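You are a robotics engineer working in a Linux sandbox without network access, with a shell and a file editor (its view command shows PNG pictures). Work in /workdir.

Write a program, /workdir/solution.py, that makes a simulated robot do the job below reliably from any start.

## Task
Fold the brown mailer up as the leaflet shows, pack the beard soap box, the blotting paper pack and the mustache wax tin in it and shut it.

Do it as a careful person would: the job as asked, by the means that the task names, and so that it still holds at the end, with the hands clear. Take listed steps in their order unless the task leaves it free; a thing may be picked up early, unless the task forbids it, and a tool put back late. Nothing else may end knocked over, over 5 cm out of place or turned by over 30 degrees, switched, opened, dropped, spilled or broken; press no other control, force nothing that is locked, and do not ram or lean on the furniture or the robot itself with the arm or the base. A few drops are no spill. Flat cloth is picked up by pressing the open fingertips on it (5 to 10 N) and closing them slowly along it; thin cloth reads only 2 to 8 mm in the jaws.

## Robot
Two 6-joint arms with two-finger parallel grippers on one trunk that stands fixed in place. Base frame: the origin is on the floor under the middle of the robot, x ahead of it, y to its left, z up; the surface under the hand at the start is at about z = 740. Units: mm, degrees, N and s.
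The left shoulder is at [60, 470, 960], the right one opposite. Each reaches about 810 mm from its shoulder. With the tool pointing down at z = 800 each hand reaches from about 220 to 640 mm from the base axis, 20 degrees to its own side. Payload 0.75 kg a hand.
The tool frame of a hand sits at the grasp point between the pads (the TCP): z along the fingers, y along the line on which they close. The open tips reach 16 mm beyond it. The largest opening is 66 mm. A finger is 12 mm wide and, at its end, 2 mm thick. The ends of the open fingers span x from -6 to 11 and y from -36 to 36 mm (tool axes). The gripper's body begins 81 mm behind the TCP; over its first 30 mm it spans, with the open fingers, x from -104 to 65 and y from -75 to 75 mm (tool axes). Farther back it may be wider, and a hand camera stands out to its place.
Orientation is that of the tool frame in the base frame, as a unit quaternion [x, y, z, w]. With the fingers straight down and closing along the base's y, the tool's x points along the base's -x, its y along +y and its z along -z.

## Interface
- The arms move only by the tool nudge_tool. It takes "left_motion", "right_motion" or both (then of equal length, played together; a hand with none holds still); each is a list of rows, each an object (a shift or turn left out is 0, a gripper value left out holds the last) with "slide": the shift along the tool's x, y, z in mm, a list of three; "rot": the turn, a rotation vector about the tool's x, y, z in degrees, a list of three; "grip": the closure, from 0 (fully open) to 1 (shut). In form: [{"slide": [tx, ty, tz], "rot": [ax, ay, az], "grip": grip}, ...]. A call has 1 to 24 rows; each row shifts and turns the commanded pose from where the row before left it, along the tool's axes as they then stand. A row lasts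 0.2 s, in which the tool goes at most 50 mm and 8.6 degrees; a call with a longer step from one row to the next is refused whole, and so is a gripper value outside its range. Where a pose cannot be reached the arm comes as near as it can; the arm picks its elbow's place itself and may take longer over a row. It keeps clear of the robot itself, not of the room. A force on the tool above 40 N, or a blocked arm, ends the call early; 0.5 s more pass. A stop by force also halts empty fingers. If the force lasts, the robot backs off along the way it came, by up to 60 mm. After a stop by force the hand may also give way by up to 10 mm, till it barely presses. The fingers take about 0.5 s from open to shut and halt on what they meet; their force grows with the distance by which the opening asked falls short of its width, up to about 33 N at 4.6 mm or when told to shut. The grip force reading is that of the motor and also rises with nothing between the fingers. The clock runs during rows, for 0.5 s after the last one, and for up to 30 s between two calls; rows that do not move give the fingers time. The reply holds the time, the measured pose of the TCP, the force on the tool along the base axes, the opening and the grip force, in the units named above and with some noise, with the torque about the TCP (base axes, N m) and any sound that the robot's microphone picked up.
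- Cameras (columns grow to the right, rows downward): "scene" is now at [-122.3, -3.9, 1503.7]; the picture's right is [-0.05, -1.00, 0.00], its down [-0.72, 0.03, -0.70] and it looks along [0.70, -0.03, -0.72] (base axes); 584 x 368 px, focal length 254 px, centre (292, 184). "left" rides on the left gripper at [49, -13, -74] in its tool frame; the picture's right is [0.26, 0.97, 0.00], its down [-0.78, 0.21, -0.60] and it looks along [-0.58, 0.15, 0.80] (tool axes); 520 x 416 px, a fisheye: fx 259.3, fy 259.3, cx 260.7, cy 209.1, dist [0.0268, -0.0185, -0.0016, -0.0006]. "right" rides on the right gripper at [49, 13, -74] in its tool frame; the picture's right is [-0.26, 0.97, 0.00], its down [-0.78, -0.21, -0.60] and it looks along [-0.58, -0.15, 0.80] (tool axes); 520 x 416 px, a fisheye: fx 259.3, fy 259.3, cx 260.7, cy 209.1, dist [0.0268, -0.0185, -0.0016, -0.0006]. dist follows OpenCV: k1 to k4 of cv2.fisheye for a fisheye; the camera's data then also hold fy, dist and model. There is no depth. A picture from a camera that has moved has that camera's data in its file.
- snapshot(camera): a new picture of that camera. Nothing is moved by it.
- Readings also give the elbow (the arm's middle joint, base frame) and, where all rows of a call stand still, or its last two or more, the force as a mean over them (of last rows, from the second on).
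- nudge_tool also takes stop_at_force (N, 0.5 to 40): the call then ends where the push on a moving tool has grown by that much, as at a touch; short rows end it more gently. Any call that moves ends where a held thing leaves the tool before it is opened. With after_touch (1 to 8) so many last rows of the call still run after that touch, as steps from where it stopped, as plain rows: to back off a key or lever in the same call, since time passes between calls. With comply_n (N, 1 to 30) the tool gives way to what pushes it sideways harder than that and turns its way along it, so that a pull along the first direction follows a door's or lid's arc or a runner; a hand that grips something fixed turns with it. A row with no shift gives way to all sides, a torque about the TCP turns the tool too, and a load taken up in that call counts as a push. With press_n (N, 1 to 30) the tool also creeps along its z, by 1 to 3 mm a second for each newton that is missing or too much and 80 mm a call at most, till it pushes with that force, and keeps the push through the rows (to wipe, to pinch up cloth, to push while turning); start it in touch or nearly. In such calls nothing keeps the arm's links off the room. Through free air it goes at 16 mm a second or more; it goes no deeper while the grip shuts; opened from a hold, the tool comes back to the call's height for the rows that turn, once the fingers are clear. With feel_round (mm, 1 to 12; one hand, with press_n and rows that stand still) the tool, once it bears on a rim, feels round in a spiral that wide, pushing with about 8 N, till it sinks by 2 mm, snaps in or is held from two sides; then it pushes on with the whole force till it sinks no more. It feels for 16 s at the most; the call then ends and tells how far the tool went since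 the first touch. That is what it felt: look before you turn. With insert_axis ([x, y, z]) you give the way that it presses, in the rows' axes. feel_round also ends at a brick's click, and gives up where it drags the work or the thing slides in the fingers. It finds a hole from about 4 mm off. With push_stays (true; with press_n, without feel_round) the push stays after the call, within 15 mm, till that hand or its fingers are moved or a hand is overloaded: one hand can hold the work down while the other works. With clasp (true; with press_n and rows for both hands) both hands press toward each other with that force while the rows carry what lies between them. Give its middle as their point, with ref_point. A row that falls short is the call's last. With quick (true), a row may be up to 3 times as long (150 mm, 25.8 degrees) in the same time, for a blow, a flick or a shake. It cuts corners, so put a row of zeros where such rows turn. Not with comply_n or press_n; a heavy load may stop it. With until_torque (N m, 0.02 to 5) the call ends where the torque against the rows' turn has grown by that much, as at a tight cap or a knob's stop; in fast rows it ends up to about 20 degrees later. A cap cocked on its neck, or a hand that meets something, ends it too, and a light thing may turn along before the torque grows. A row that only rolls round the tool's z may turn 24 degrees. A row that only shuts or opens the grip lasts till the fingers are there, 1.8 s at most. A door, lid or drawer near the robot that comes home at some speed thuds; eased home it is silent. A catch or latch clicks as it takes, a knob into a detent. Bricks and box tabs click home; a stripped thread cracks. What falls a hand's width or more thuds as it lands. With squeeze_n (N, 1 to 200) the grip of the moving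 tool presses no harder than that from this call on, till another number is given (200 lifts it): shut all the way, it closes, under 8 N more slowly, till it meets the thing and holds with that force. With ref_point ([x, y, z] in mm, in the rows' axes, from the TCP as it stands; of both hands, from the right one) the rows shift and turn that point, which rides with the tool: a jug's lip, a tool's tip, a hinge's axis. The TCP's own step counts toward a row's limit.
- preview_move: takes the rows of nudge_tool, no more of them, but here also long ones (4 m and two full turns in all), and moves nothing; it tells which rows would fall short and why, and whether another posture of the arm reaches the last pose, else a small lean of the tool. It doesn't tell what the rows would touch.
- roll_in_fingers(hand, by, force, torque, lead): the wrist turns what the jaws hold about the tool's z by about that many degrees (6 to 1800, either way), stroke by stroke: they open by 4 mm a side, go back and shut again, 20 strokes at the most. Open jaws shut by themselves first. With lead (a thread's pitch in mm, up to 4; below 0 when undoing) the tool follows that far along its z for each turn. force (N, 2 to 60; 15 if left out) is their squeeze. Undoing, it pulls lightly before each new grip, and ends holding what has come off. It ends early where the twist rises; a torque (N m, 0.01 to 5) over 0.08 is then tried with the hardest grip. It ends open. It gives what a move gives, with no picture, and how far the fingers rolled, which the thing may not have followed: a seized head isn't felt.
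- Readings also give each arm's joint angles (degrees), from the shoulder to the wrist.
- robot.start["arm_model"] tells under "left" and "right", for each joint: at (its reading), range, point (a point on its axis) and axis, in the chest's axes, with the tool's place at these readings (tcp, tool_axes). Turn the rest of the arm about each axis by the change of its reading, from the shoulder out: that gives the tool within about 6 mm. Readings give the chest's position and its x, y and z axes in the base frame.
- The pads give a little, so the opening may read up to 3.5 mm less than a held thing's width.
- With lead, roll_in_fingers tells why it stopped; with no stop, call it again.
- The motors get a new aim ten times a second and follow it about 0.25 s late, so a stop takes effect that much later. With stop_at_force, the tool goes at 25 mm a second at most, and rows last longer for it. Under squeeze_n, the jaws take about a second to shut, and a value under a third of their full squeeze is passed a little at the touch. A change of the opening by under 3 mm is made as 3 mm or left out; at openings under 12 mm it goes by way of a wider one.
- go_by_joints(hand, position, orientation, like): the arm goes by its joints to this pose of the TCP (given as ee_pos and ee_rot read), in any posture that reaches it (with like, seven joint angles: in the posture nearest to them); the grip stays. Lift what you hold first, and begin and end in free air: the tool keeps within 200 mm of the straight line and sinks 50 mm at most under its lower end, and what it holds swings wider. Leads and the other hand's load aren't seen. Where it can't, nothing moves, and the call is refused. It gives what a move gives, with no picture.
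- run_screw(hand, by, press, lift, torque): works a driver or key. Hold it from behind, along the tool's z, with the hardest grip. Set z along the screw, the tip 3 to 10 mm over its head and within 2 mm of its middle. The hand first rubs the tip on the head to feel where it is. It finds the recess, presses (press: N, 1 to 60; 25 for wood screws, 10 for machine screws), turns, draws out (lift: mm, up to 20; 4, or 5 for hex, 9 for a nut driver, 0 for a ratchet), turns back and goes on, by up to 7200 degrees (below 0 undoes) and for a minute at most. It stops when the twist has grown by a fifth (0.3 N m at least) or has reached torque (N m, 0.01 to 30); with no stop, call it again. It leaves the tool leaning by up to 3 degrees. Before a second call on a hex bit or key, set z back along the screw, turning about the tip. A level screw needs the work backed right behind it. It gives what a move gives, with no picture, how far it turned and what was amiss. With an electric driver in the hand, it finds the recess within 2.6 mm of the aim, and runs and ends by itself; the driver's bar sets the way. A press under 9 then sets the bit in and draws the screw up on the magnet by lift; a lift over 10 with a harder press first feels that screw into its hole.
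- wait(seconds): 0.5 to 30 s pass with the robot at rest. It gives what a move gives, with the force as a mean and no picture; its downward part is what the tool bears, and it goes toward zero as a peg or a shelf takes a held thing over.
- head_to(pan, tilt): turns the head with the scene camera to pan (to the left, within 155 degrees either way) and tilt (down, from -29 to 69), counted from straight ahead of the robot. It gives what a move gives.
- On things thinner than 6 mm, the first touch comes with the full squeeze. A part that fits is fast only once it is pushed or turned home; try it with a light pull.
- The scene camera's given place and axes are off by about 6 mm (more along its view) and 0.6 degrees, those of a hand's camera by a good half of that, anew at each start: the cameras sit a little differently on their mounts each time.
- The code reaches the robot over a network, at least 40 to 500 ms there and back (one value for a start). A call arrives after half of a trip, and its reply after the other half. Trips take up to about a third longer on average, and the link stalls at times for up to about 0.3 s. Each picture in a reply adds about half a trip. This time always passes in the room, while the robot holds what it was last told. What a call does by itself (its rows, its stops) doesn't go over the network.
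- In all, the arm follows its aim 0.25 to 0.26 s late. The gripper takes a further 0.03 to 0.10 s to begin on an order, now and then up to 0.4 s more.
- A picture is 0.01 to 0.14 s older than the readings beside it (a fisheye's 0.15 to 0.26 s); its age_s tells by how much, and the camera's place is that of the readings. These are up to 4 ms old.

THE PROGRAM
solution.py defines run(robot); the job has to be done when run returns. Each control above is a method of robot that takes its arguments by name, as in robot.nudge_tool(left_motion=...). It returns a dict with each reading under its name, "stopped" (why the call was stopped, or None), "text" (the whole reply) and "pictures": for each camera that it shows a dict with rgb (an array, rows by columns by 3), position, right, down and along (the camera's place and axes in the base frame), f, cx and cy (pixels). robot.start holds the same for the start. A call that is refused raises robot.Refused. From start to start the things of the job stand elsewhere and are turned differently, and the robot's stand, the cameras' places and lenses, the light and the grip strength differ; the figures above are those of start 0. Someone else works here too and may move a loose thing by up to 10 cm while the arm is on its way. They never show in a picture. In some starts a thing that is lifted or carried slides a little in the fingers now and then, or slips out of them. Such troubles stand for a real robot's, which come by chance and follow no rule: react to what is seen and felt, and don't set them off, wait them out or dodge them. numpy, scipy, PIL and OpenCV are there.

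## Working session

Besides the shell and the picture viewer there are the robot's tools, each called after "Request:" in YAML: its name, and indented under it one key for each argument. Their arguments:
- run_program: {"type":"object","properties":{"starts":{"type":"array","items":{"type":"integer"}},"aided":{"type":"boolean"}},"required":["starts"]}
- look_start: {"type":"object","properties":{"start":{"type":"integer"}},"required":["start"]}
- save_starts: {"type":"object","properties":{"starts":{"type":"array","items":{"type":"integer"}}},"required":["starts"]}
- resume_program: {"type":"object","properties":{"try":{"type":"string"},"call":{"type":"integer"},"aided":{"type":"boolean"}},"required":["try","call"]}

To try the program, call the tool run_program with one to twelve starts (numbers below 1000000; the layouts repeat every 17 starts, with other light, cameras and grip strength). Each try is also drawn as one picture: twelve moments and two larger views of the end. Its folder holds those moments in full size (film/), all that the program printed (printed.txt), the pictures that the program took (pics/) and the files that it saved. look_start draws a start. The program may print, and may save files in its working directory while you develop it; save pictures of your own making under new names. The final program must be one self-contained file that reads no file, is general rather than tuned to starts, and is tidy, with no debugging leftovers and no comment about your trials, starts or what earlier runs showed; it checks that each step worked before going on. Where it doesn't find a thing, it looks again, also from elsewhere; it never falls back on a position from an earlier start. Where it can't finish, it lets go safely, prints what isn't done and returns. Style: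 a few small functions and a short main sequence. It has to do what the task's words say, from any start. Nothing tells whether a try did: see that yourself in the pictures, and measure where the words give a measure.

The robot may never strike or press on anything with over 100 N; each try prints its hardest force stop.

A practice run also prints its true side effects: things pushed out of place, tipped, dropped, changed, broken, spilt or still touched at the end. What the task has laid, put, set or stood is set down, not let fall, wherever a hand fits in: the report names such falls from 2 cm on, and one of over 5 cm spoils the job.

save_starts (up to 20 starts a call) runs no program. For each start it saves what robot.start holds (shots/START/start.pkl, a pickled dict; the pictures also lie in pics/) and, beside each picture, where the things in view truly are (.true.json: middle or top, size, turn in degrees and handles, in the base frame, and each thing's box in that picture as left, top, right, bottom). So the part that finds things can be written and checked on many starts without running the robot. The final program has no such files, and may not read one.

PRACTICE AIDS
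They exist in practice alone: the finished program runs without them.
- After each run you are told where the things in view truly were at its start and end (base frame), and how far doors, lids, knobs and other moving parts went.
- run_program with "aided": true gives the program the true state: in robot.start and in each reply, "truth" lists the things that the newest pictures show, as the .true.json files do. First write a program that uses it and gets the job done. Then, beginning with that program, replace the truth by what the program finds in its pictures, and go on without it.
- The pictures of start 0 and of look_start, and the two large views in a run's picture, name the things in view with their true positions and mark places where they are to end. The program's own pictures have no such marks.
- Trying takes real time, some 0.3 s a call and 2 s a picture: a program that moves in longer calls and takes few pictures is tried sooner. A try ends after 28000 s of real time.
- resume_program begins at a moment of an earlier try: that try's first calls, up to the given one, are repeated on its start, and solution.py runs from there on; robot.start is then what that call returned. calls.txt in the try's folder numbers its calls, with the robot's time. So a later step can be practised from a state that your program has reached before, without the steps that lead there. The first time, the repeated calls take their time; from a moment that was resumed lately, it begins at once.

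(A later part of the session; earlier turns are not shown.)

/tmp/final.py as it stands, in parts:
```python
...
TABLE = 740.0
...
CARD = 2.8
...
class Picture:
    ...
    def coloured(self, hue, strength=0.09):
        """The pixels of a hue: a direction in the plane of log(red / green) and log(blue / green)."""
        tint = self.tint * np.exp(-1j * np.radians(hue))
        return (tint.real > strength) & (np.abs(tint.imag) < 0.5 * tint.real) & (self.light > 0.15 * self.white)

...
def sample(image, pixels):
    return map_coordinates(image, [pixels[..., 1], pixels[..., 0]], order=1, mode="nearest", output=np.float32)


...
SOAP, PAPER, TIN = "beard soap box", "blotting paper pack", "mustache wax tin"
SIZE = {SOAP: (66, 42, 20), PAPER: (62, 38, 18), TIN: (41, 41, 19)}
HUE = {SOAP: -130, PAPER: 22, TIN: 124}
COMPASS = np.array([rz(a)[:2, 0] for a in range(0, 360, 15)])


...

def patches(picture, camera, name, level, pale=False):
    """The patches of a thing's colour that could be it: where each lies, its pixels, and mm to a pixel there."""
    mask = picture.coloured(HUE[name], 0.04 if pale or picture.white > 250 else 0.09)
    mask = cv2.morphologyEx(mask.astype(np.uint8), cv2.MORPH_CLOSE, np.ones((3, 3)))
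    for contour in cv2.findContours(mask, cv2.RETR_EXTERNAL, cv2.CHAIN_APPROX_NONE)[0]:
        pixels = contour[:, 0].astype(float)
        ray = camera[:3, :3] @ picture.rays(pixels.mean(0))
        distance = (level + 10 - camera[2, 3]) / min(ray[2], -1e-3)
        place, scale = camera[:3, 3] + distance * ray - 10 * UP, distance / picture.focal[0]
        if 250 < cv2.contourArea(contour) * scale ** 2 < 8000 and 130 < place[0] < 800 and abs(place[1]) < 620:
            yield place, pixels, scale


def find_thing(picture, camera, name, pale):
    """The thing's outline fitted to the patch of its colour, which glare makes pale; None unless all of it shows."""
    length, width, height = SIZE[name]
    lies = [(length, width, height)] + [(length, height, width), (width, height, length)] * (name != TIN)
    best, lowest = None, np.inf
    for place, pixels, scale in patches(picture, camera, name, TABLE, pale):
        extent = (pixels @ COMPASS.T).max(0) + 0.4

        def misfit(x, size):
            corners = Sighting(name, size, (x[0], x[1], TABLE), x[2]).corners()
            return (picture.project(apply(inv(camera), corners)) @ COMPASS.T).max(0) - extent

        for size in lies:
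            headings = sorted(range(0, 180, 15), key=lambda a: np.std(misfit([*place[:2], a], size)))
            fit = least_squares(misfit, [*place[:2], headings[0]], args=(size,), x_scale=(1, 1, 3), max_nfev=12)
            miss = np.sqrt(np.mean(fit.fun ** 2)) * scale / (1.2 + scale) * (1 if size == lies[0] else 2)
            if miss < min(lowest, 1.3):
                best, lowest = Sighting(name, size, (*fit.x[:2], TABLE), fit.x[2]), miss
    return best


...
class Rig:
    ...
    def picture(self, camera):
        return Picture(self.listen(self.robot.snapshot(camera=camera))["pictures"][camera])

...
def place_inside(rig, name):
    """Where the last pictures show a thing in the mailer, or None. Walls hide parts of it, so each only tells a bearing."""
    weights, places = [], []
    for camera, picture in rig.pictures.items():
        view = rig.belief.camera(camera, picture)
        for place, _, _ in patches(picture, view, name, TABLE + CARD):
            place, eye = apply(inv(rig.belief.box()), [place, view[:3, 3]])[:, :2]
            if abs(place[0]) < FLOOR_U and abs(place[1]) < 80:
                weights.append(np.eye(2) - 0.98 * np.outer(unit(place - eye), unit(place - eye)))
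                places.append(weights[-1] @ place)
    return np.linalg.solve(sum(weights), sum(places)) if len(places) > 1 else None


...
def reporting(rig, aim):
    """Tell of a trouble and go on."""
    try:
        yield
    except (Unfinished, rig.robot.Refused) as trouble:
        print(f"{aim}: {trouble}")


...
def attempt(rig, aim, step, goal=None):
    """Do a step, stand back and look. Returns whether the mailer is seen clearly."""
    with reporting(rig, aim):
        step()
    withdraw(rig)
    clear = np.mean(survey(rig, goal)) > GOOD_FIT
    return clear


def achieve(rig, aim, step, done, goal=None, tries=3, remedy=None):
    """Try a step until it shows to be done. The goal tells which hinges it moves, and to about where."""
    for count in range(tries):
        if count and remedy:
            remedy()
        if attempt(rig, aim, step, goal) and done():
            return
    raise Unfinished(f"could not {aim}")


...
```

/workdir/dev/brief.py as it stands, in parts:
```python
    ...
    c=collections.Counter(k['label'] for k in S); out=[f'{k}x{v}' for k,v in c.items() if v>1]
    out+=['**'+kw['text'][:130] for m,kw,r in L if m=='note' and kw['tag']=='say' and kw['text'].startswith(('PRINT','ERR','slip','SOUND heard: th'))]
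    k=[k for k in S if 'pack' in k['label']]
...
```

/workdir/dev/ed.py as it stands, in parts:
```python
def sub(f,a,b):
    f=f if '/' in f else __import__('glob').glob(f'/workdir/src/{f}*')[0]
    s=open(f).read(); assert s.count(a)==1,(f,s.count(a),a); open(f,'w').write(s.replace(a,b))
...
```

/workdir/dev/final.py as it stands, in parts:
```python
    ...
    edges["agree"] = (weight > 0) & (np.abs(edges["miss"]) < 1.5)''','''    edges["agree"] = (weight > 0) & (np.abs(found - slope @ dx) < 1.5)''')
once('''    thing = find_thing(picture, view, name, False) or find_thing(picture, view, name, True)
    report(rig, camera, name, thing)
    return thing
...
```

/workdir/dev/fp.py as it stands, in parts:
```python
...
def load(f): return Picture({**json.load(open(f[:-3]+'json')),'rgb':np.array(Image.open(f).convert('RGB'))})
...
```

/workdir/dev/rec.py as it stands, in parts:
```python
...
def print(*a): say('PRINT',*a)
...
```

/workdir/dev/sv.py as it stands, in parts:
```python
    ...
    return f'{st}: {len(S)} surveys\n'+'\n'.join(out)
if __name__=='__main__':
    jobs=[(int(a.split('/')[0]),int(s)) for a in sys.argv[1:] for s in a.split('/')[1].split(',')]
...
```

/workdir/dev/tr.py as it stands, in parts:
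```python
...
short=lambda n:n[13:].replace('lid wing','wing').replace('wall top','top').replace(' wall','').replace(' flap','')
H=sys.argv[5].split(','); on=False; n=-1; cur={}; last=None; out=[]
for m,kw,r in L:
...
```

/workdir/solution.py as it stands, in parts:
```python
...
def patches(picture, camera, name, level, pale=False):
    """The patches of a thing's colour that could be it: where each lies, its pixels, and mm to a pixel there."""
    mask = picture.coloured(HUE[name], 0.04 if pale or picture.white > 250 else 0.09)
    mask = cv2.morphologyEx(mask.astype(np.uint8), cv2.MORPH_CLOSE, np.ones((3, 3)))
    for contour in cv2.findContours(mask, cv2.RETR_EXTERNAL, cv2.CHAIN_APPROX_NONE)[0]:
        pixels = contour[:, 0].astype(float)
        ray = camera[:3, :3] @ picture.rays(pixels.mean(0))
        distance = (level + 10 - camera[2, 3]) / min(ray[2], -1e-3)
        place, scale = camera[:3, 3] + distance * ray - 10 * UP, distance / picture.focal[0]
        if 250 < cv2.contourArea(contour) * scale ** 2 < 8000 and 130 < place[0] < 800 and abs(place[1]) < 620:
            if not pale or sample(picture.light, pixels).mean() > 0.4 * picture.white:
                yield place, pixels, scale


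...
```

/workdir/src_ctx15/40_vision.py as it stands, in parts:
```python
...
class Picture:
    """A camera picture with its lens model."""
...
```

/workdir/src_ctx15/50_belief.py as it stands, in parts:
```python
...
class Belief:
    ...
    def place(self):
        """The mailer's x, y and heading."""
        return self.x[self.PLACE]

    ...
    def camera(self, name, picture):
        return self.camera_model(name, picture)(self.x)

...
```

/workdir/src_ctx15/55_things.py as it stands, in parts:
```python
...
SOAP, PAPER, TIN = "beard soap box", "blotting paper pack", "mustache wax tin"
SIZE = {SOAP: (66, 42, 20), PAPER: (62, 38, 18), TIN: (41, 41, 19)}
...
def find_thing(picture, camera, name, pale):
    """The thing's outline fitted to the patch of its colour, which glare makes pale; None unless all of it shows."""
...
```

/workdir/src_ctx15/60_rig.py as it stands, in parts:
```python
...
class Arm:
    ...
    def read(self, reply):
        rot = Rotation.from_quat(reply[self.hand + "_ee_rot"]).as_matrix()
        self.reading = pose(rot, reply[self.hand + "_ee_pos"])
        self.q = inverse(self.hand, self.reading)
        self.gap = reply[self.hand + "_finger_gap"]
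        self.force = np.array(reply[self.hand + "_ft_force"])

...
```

View /workdir/dev/sheet.png

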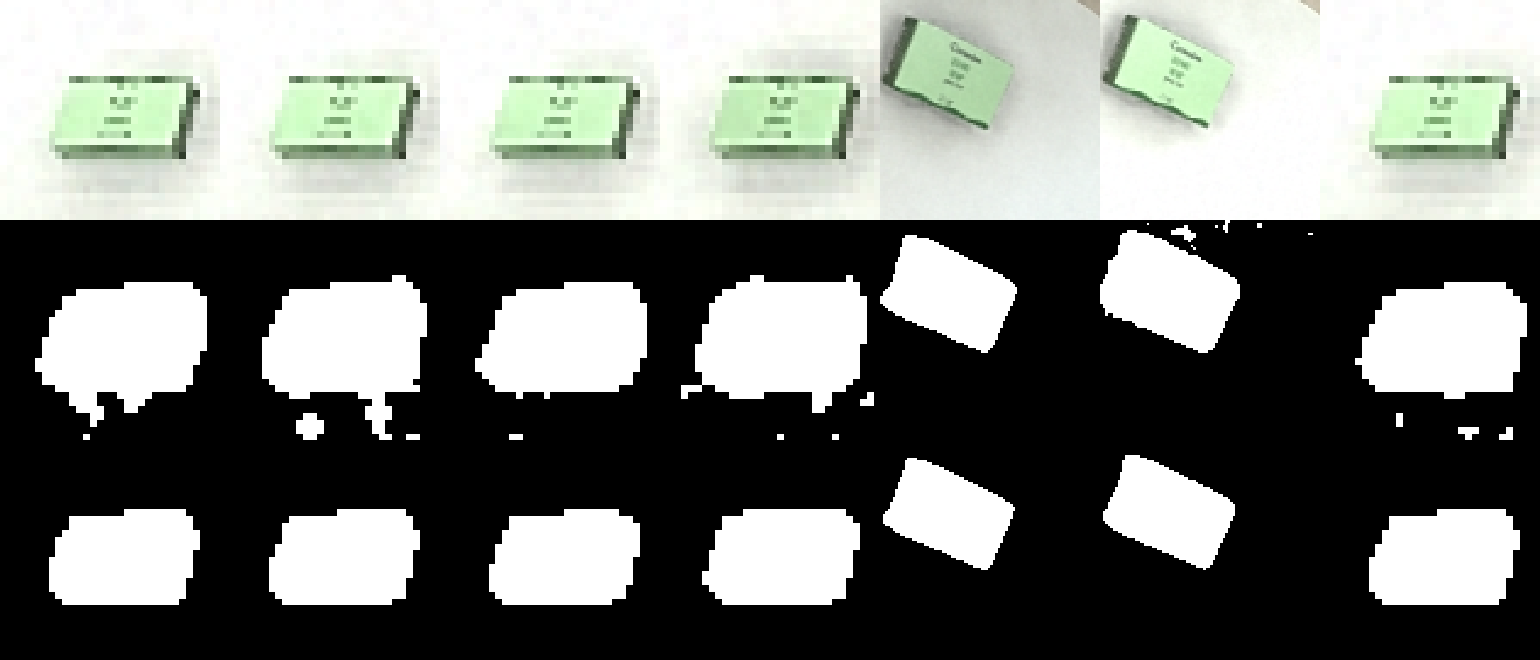

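```bash
cd /workdir; python3 - <<'EOF'
s=open('dev/thr.py').read()
a=s.index("        if m=='note' and kw['tag']=='say'"); b=s.index("if __name__")
s=s[:a]+'''        if m=='note' and kw['tag']=='state': on=kw['label'] in('cal','seat the right wall') or kw['label'].startswith(('clear','pack the b'))
        if m=='snapshot' and on:
          cam,p=last
          for name in SIZE:
            if name not in T or T[name]['centre'][2]>752 or abs(T[name]['centre'][1])<120: continue
            if cam!='scene' and np.linalg.norm(np.subtract(p['position'],T[name]['centre']))>260: continue
            key=(cam,name,tuple(np.round(T[name]['centre'])),round(p['position'][2]/20))
            if key in seen: continue
            seen.add(key)
            rgb=cv2.imdecode(np.frombuffer(p['png'],np.uint8),1); w0=Picture({**p,'rgb':rgb}).white
            for over in (0,1):
                im=rgb if not over else np.clip(rgb*(rng.uniform(255,300)/w0)*np.exp(rng.normal(0,0.015,3)),0,255).astype(np.uint8)
                P=Picture({**p,'rgb':im}); view=B.camera(cam,P); res={}
                for s in (0.04,0.09,0.15):
                    f=find_thing(P,view,name,s)
                    res[s]=f and (np.linalg.norm(f.place[:2]-T[name]['centre'][:2]),abs((f.heading-T[name]['yaw']+90)%180-90)*(name!=TIN),f.miss,f.size==SIZE[name])
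                out.append((d[-12:],cam,name,over,P.white,res))
    return out
'''+s[b:]
s=s.replace("last=None;","last=None; on=False;")
open('dev/thr.py','w').write(s)
EOF
time python3 dev/thr.py 71 73 79 61 57; python3 dev/thr2.py 2>/dev/null; python3 - <<'EOF'
import pickle,numpy as np
o=pickle.load(open('/workdir/dev/thr.pkl','rb'))
for c in (True,False): print(np.percentile([x[4] for x in o if x[3]==0 and (x[1]=='scene')==c],[0,10,50,75,90,95,100]).round())
EOF
```

```text
1812
0 scene beard n  77 | now miss  7 bad  0 2.8 | swap miss  7 bad  0 2.8 | 9,4 miss  7 bad  0 2.8 | best2 miss  7 bad  0 3.9 | best3 miss  7 bad  0 3.9 | swap3 miss  7 bad  0 2.8
0 scene blott n  79 | now miss  9 bad  2 4.8 | swap miss  9 bad  2 4.8 | 9,4 miss  9 bad  2 4.8 | best2 miss  9 bad  2 4.9 | best3 miss  9 bad  2 4.9 | swap3 miss  9 bad  2 4.8
0 scene musta n  95 | now miss  2 bad  0 0.0 | swap miss  2 bad  0 0.0 | 9,4 miss  2 bad  0 0.0 | best2 miss  2 bad  0 0.0 | best3 miss  2 bad  0 0.0 | swap3 miss  2 bad  0 0.0
0 hand  beard n 208 | now miss 34 bad 22 0.5 | swap miss 34 bad 22 0.5 | 9,4 miss 34 bad 22 0.5 | best2 miss 34 bad 22 0.5 | best3 miss 34 bad 22 0.5 | swap3 miss 34 bad 22 0.5
0 hand  blott n 216 | now miss 74 bad 13 0.5 | swap miss 74 bad 13 0.5 | 9,4 miss 74 bad 13 0.5 | best2 miss 74 bad 14 0.6 | best3 miss 74 bad 14 0.6 | swap3 miss 74 bad 13 0.5
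0 hand  musta n 231 | now miss  4 bad  7 0.0 | swap miss  4 bad  7 0.0 | 9,4 miss  4 bad  7 0.0 | best2 miss  4 bad  7 0.0 | best3 miss  4 bad  7 0.0 | swap3 miss  4 bad  7 0.0
1 scene beard n  77 | now miss 24 bad  1 4.5 | swap miss 15 bad  1 4.4 | 9,4 miss 15 bad  0 3.4 | best2 miss 15 bad  0 3.9 | best3 miss 14 bad  0 3.9 | swap3 miss 14 bad  1 4.4
1 scene blott n  79 | now miss 29 bad  4 6.5 | swap miss 26 bad  4 6.5 | 9,4 miss 26 bad  5 8.1 | best2 miss 26 bad  3 6.3 | best3 miss 26 bad  3 5.8 | swap3 miss 26 bad  4 6.5
1 scene musta n  95 | now miss  7 bad  4 0.0 | swap miss  6 bad  4 0.0 | 9,4 miss  6 bad  4 0.0 | best2 miss  6 bad  4 0.0 | best3 miss  6 bad  4 0.0 | swap3 miss  6 bad  4 0.0
1 hand  beard n 208 | now miss 51 bad 18 0.5 | swap miss 40 bad 21 0.6 | 9,4 miss 40 bad 21 0.5 | best2 miss 40 bad 21 0.5 | best3 miss 38 bad 22 0.5 | swap3 miss 38 bad 22 0.6
1 hand  blott n 216 | now miss 96 bad 13 0.9 | swap miss 89 bad 13 0.9 | 9,4 miss 89 bad 14 0.9 | best2 miss 89 bad 13 0.8 | best3 miss 89 bad 13 0.8 | swap3 miss 89 bad 13 0.9
1 hand  musta n 231 | now miss  4 bad  7 0.0 | swap miss  4 bad  7 0.0 | 9,4 miss  4 bad  7 0.0 | best2 miss  4 bad  7 0.0 | best3 miss  4 bad  7 0.0 | swap3 miss  4 bad  7 0.0
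[188. 202. 221. 229. 237. 248. 256.]
[173. 199. 223. 236. 252. 258. 259.]
real	1m11.692s
user	2m16.811s
sys	0m3.258s
```

```bash
cd /workdir; cat > /tmp/e.py <<'EOF'
exec(open('/workdir/dev/ed.py').read())
sub('55','''HUE = {SOAP: -130, PAPER: 22, TIN: 124}
''','''HUE = {SOAP: -130, PAPER: 22, TIN: 124}
STRONG, PALE = 0.09, 0.04
''')
sub('55','''def patches(picture, camera, name, level, pale=False):
    """The patches of a thing's colour that could be it: where each lies, its pixels, and mm to a pixel there."""
    mask = picture.coloured(HUE[name], 0.04 if pale or picture.white > 250 else 0.09)
''','''def strengths(picture):
    """The strengths of colour to look for, the likelier first. Glare makes colours pale."""
    return (PALE, STRONG) if picture.white > 250 else (STRONG, PALE)


def patches(picture, camera, name, level, strength):
    """The patches of a thing's colour that could be it: where each lies, its pixels, and mm to a pixel there."""
    mask = picture.coloured(HUE[name], strength)
''')
sub('55','''            if not pale or sample(picture.light, pixels).mean() > 0.4 * picture.white:
                yield place, pixels, scale
''','''            yield place, pixels, scale
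''')
sub('55','''def find_thing(picture, camera, name, pale):
    """The thing's outline fitted to the patch of its colour, which glare makes pale; None unless all of it shows."""
''','''def find_thing(picture, camera, name, strength):
    """The thing's outline fitted to the patch of its colour; None unless all of it shows. Dark, pale patches are grain."""
''')
sub('55','''name, TABLE, pale):
''','''name, TABLE, strength):
        if strength == PALE and sample(picture.light, pixels).mean() < 0.4 * picture.white:
            continue
''')
sub('85','''    thing = find_thing(picture, view, name, False) or find_thing(picture, view, name, True)
''','''    first, second = strengths(picture)
    thing = find_thing(picture, view, name, first) or find_thing(picture, view, name, second)
''')
sub('85','''patches(picture, view, name, TABLE + CARD):''','''patches(picture, view, name, TABLE + CARD, strengths(picture)[0]):''')
sub('88','''        if attempt(rig, aim, step, goal) and done():
            return
''','''        with reporting(rig, aim):
            if attempt(rig, aim, step, goal) and done():
                return
''')
EOF
python3 /tmp/e.py; grep -n "coloured(\|patches(\|find_thing(" src/*.py; python3 dev/final.py; cat > /tmp/d.py <<'EOF'
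import glob,os,json,numpy as np
from PIL import Image
exec(open('/workdir/solution.py').read())
d='/workdir/runs/080_start163/pics/'
for f in sorted(glob.glob(d+'*_scene.png'))[2:]+[d+'180_left.png',d+'181_left.png']:
    j=json.load(open(f[:-3]+'json')); P=Picture({**j,'rgb':np.array(Image.open(f).convert('RGB'))}); a,b=strengths(P)
    print(os.path.basename(f)[:-4],round(P.white),*[f'{t.place[0]:.0f},{t.place[1]:.0f},{t.heading:.0f}' if t else '-' for t in (find_thing(P,P.pose,n,a) or find_thing(P,P.pose,n,b) for n in SIZE)],sep='\t')
EOF
python3 /tmp/d.py; cat src/52_survey.py
```

```text
src/40_vision.py:43:    def coloured(self, hue, strength=0.09):
src/52_survey.py:6:        card = picture.coloured(-55, 0.2)[rows, cols]
src/55_things.py:28:def patches(picture, camera, name, level, strength):
src/55_things.py:30:    mask = picture.coloured(HUE[name], strength)
src/55_things.py:41:def find_thing(picture, camera, name, strength):
src/55_things.py:46:    for place, pixels, scale in patches(picture, camera, name, TABLE, strength):
src/85_pack.py:13:    thing = find_thing(picture, view, name, first) or find_thing(picture, view, name, second)
src/85_pack.py:247:        for place, _, _ in patches(picture, view, name, TABLE + CARD, strengths(picture)[0]):
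class Glimpse:
    """A picture as a grid of rays, to compare with guesses at the mailer's place and folds."""

    def __init__(self, picture, camera, step):
        rows, cols = np.mgrid[step:picture.dark.shape[0]:step, step:picture.dark.shape[1]:step].reshape(2, -1)
        card = picture.coloured(-55, 0.2)[rows, cols]
        self.origin, rays = camera[:3, 3], picture.rays(np.c_[cols, rows]) @ camera[:3, :3].T
        near = np.linalg.norm(np.cross(rays, (350, 0, TABLE) - self.origin), axis=1) < 400
        keep = near & (card | ~picture.dark[rows, cols])
        self.rays, self.card, self.shade = rays[keep], card[keep], np.log(picture.light[rows, cols])[keep]
        self.known = {}

    def misfit(self, poses):
        """Low where the panels cover what is brown, nothing else, and each is of one shade."""
        keys = [(k, panel.tobytes()) for k, panel in enumerate(poses)]
        self.known = {key: self.known[key] if key in self.known else depths(key[0], panel, self.origin, self.rays)
                      for key, panel in zip(keys, poses)}
        label = nearest(list(self.known.values()))
        covered = self.card & (label < 255)
        panel, shade = label[covered], self.shade[covered]
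        mean = np.bincount(panel, shade) / np.maximum(np.bincount(panel), 1)
        return np.sum(label < 255) - 2 * covered.sum() + 0.8 * np.minimum(((shade - mean[panel]) / 0.3) ** 2, 1).sum()


def search(glimpses, place, before, goal):
    """The place and hinge angles that suit the pictures best. Only the hinges of the goal may have changed."""
    def misfit(guess):
        place, angles = guess
        poses = [box_at(place) @ panel for panel in fold(angles).values()]
        if min(apply(panel, corners)[:, 2].min() for panel, corners in zip(poses, CORNERS)) < TABLE - 4:
            return np.inf
        surprise = sum(min(abs(angles[name] - goal[name]), 20) for name in goal)
        return sum(glimpse.misfit(poses) for glimpse in glimpses) + 0.5 * surprise

    def slide(place, angles, scale):
        steps = np.vstack([np.zeros(3), np.diag((1, 1, 0.4)), -np.diag((1, 1, 0.4))]) * scale
        for _ in range(8):
            last, (place, angles) = place, min(((place + step, angles) for step in steps), key=misfit)
            if np.all(place == last):
                break
        return place, angles

    def bend(place, angles, reach, step):
        for name in goal:
            tried = angles[name] + np.arange(-reach, reach + 1, step)
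            tried = tried[(tried > min(before[name], goal[name]) - 30) & (tried < max(goal[name], 90) + 3)]
            place, angles = min(((place, {**angles, name: a}) for a in (angles[name], *tried)), key=misfit)
        return place, angles

    def refine(place, angles):
        for scale in (32, 16, 8, 4):
            place, angles = slide(place, angles, scale)
        place, angles = bend(place, angles, 132, 12)
        for scale in (8, 4, 2):
            place, angles = bend(*slide(place, angles, scale), scale, scale)
        return place, angles

    starts = [(place, {**before, **goal})]
    if goal:
        starts.append(min((bend(place, angles, 132, 12) for angles in (before, {**before, **goal})), key=misfit))
    return min((refine(*start) for start in starts), key=misfit)


def interpret(belief, pictures, goal):
    """Bring the belief up to date with some pictures, after a step that should have led to these hinge angles."""
    glimpses = [Glimpse(p, belief.camera(name, p), 2 if name == "scene" else 5) for name, p in pictures.items()]
    place, angles = search(glimpses, belief.place(), belief.angles(), goal)
    belief.reset(belief.PLACE, place, (4, 4, 2))
    for name, angle in angles.items():
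        loose = name in goal or abs(angle) > 5 or name == "lid" and angles["back"] > 5
        belief.reset(belief.HINGE[name], angle, 2 if loose else 0.05)
    belief.expect(belief.locked, 0.3)
    return [belief.update(name, p, (4, 3, 2) if name == "scene" else (7, 4, 3)) for name, p in pictures.items()]


def survey(rig, goal=None):
    """Look at the mailer from the head and from each hand that is free. A poor fit puts every fold in doubt."""
    cameras = ["scene"] + [name for name, hand in rig.hands.items() if not hand.busy]
    rig.pictures = {name: rig.picture(name) for name in cameras}
    shares = interpret(rig.belief, rig.pictures, goal or {})
    if np.mean(shares) < GOOD_FIT:
        folds = {name: angle for name, angle in rig.belief.angles().items() if abs(angle) > 5}
        shares = interpret(rig.belief, rig.pictures, {**folds, **(goal or {})})
    return shares

Traceback (most recent call last):
  File "/workdir/dev/final.py", line 19, in <module>
    once('''    thing = find_thing(picture, view, name, False) or find_thing(picture, view, name, True)
    ~~~~^^^^^^^^^^^^^^^^^^^^^^^^^^^^^^^^^^^^^^^^^^^^^^^^^^^^^^^^^^^^^^^^^^^^^^^^^^^^^^^^^^^^^^^^^^^^^^^
  File "/workdir/dev/final.py", line 6, in once
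    assert s.count(a)==1,(a,s.count(a)); s=s.replace(a,b)
           ^^^^^^^^^^^^^
AssertionError: ('    thing = find_thing(picture, view, name, False) or find_thing(picture, view, name, True)\n    report(rig, camera, name, thing)\n    return thing\n', 0)
Traceback (most recent call last):
  File "/tmp/d.py", line 6, in <module>
    j=json.load(open(f[:-3]+'json')); P=Picture({**j,'rgb':np.array(Image.open(f).convert('RGB'))}); a,b=strengths(P)
                                                                                                         ^^^^^^^^^
NameError: name 'strengths' is not defined
```

```bash
cd /workdir && cat dev/final.py && cat /tmp/d.py && diff solution.py dev/final_080.py && echo same
```

```text
"""make the final solution.py from src, without the development hooks"""
import glob,re,sys,subprocess
s=''.join(open(f).read() for f in sorted(glob.glob('/workdir/src/[0-8]*.py')))
def once(a,b):
    global s
    assert s.count(a)==1,(a,s.count(a)); s=s.replace(a,b)
once('''    if not skip(rig, 'cal'):
        calibrate(rig)
        for hand in SIDE:
            rig.swing(hand, post(hand))
        mark(rig, 'cal')
''','''    calibrate(rig)
    for hand in SIDE:
        rig.swing(hand, post(hand))
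''')
once("if rig.pictures: ","")
once('''    edges["miss"] = found - slope @ dx
    edges["agree"] = (weight > 0) & (np.abs(edges["miss"]) < 1.5)''','''    edges["agree"] = (weight > 0) & (np.abs(found - slope @ dx) < 1.5)''')
once('''    thing = find_thing(picture, view, name, False) or find_thing(picture, view, name, True)
    report(rig, camera, name, thing)
    return thing
''','''    return find_thing(picture, view, name, False) or find_thing(picture, view, name, True)
''')
s=re.sub(r'(?m)^ *(say\(|watch\(|mark\(|WATCH\[:\]|if skip\(|self\.edges =|best\.miss =).*\n','',s)
s=re.sub(r'\n\n\n\n+','\n\n\n',s).rstrip('\n')+'\n'
for w in 'say(','watch(','mark(','WATCH','skip(','report(','truth','hasattr': assert w not in s,w
compile(s,'solution.py','exec'); open(sys.argv[1] if len(sys.argv)>1 else '/workdir/solution.py','w').write(s)
print(len(s.split('\n')),'lines; longest',max(map(len,s.split('\n'))))
import glob,os,json,numpy as np
from PIL import Image
exec(open('/workdir/solution.py').read())
d='/workdir/runs/080_start163/pics/'
for f in sorted(glob.glob(d+'*_scene.png'))[2:]+[d+'180_left.png',d+'181_left.png']:
    j=json.load(open(f[:-3]+'json')); P=Picture({**j,'rgb':np.array(Image.open(f).convert('RGB'))}); a,b=strengths(P)
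    print(os.path.basename(f)[:-4],round(P.white),*[f'{t.place[0]:.0f},{t.place[1]:.0f},{t.heading:.0f}' if t else '-' for t in (find_thing(P,P.pose,n,a) or find_thing(P,P.pose,n,b) for n in SIZE)],sep='\t')
same
```

```bash
cd /workdir && ls src && cat src/55* && grep -n "coloured" -r src
```

```text
00_head.py
10_kin.py
30_model.py
40_vision.py
50_belief.py
52_survey.py
55_things.py
60_rig.py
65_hand.py
70_setup.py
80_steps.py
85_pack.py
88_main.py
# ---------------------------------------------------------------- the things to pack

SOAP, PAPER, TIN = "beard soap box", "blotting paper pack", "mustache wax tin"
SIZE = {SOAP: (66, 42, 20), PAPER: (62, 38, 18), TIN: (41, 41, 19)}
HUE = {SOAP: -130, PAPER: 22, TIN: 124}
STRONG, PALE = 0.09, 0.04
COMPASS = np.array([rz(a)[:2, 0] for a in range(0, 360, 15)])


class Sighting:
    """A thing as it lies: the middle of its foot, the heading of its length, and its length, width and height."""

    def __init__(self, name, size, place, heading):
        self.name, self.size, self.place, self.heading = name, size, np.array(place, float), heading

    def corners(self):
        round_ = self.size[0] == self.size[1]
        foot = COMPASS if round_ else np.array([(1, 1), (1, 0), (1, -1), (-1, -1), (-1, 0), (-1, 1)])
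        points = [(*(p * self.size[:2] / 2), z) for p in foot for z in (0, self.size[2])]
        return apply(pose(rz(self.heading), self.place), points)


def strengths(picture):
    """The strengths of colour to look for, the likelier first. Glare makes colours pale."""
    return (PALE, STRONG) if picture.white > 250 else (STRONG, PALE)


def patches(picture, camera, name, level, strength):
    """The patches of a thing's colour that could be it: where each lies, its pixels, and mm to a pixel there."""
    mask = picture.coloured(HUE[name], strength)
    mask = cv2.morphologyEx(mask.astype(np.uint8), cv2.MORPH_CLOSE, np.ones((3, 3)))
    for contour in cv2.findContours(mask, cv2.RETR_EXTERNAL, cv2.CHAIN_APPROX_NONE)[0]:
        pixels = contour[:, 0].astype(float)
        ray = camera[:3, :3] @ picture.rays(pixels.mean(0))
        distance = (level + 10 - camera[2, 3]) / min(ray[2], -1e-3)
        place, scale = camera[:3, 3] + distance * ray - 10 * UP, distance / picture.focal[0]
        if 250 < cv2.contourArea(contour) * scale ** 2 < 8000 and 130 < place[0] < 800 and abs(place[1]) < 620:
            yield place, pixels, scale


def find_thing(picture, camera, name, strength):
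    """The thing's outline fitted to the patch of its colour; None unless all of it shows. Dark, pale patches are grain."""
    length, width, height = SIZE[name]
    lies = [(length, width, height)] + [(length, height, width), (width, height, length)] * (name != TIN)
    best, lowest = None, np.inf
    for place, pixels, scale in patches(picture, camera, name, TABLE, strength):
        if strength == PALE and sample(picture.light, pixels).mean() < 0.4 * picture.white:
            continue
        extent = (pixels @ COMPASS.T).max(0) + 0.4

        def misfit(x, size):
            corners = Sighting(name, size, (x[0], x[1], TABLE), x[2]).corners()
            return (picture.project(apply(inv(camera), corners)) @ COMPASS.T).max(0) - extent

        for size in lies:
            headings = sorted(range(0, 180, 15), key=lambda a: np.std(misfit([*place[:2], a], size)))
            fit = least_squares(misfit, [*place[:2], headings[0]], args=(size,), x_scale=(1, 1, 3), max_nfev=12)
            miss = np.sqrt(np.mean(fit.fun ** 2)) * scale / (1.2 + scale) * (1 if size == lies[0] else 2)
            if miss < min(lowest, 1.3):
                best, lowest = Sighting(name, size, (*fit.x[:2], TABLE), fit.x[2]), miss
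                best.miss = miss
    return best


src/52_survey.py:6:        card = picture.coloured(-55, 0.2)[rows, cols]
src/40_vision.py:43:    def coloured(self, hue, strength=0.09):
src/55_things.py:30:    mask = picture.coloured(HUE[name], strength)
```

```bash
cd /workdir && sed -i 's/name, False) or find_thing(picture, view, name, True)/name, first) or find_thing(picture, view, name, second)/' dev/final.py && sed -i 's/def coloured(self, hue, strength=0.09)/def coloured(self, hue, strength)/' src/40_vision.py && python3 dev/final.py && python3 /tmp/d.py; diff dev/final_080.py solution.py
```

```text
1831 lines; longest 134
029_scene	255	329,351,96	509,413,149	427,-325,-23
030_scene	255	326,350,100	511,413,152	427,-325,98
037_scene	255	323,351,103	507,412,78	426,-326,-37
038_scene	255	325,350,99	508,413,148	427,-326,128
039_scene	255	327,351,97	507,411,78	429,-326,52
040_scene	255	324,350,100	508,412,148	427,-326,98
083_scene	255	312,360,96	503,412,63	427,-325,-22
084_scene	255	311,360,98	516,413,162	427,-325,83
088_scene	256	310,360,96	506,416,73	427,-326,-23
089_scene	256	310,360,96	506,416,64	428,-325,83
094_scene	257	313,361,93	505,412,75	429,-327,-7
095_scene	257	309,360,100	508,413,148	429,-327,142
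100_scene	256	313,361,93	503,414,64	427,-325,-22
105_scene	256	313,361,92	506,415,62	429,-328,98
155_scene	255	309,360,98	511,416,60	425,-364,-8
156_scene	255	311,361,97	508,414,73	425,-364,-53
157_scene	255	313,361,93	511,415,163	425,-363,112
160_scene	255	309,360,98	508,414,76	425,-364,37
161_scene	255	313,361,94	509,414,77	424,-366,97
164_scene	256	311,361,97	507,416,65	426,-364,112
165_scene	256	309,360,99	507,416,66	426,-365,142
169_scene	257	313,361,93	510,414,75	427,-366,112
173_scene	256	313,362,92	503,413,64	427,-365,112
177_scene	256	309,359,99	515,413,162	427,-367,144
182_scene	255	313,361,92	503,411,66	427,-366,97
186_scene	254	308,358,97	508,413,148	427,-365,112
187_scene	254	310,360,96	509,413,152	427,-365,-8
180_left	244	301,332,93	-	-
181_left	259	301,331,92	-	-
288c288
<     def coloured(self, hue, strength=0.09):
---
>     def coloured(self, hue, strength):
648a649
> STRONG, PALE = 0.09, 0.04
665c666,671
< def patches(picture, camera, name, level, pale=False):
---
> def strengths(picture):
>     """The strengths of colour to look for, the likelier first. Glare makes colours pale."""
>     return (PALE, STRONG) if picture.white > 250 else (STRONG, PALE)
> 
> 
> def patches(picture, camera, name, level, strength):
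667c673
<     mask = picture.coloured(HUE[name], 0.04 if pale or picture.white > 250 else 0.09)
---
>     mask = picture.coloured(HUE[name], strength)
675,676c681
<             if not pale or sample(picture.light, pixels).mean() > 0.4 * picture.white:
<                 yield place, pixels, scale
---
>             yield place, pixels, scale
679,680c684,685
< def find_thing(picture, camera, name, pale):
<     """The thing's outline fitted to the patch of its colour, which glare makes pale; None unless all of it shows."""
---
> def find_thing(picture, camera, name, strength):
>     """The thing's outline fitted to the patch of its colour; None unless all of it shows. Dark, pale patches are grain."""
684c689,691
<     for place, pixels, scale in patches(picture, camera, name, TABLE, pale):
---
>     for place, pixels, scale in patches(picture, camera, name, TABLE, strength):
>         if strength == PALE and sample(picture.light, pixels).mean() < 0.4 * picture.white:
>             continue
1447c1454,1455
<     return find_thing(picture, view, name, False) or find_thing(picture, view, name, True)
---
>     first, second = strengths(picture)
>     return find_thing(picture, view, name, first) or find_thing(picture, view, name, second)
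1677c1685
<         for place, _, _ in patches(picture, view, name, TABLE + CARD):
---
>         for place, _, _ in patches(picture, view, name, TABLE + CARD, strengths(picture)[0]):
1731,1732c1739,1741
<         if attempt(rig, aim, step, goal) and done():
<             return
---
>         with reporting(rig, aim):
>             if attempt(rig, aim, step, goal) and done():
>                 return
```

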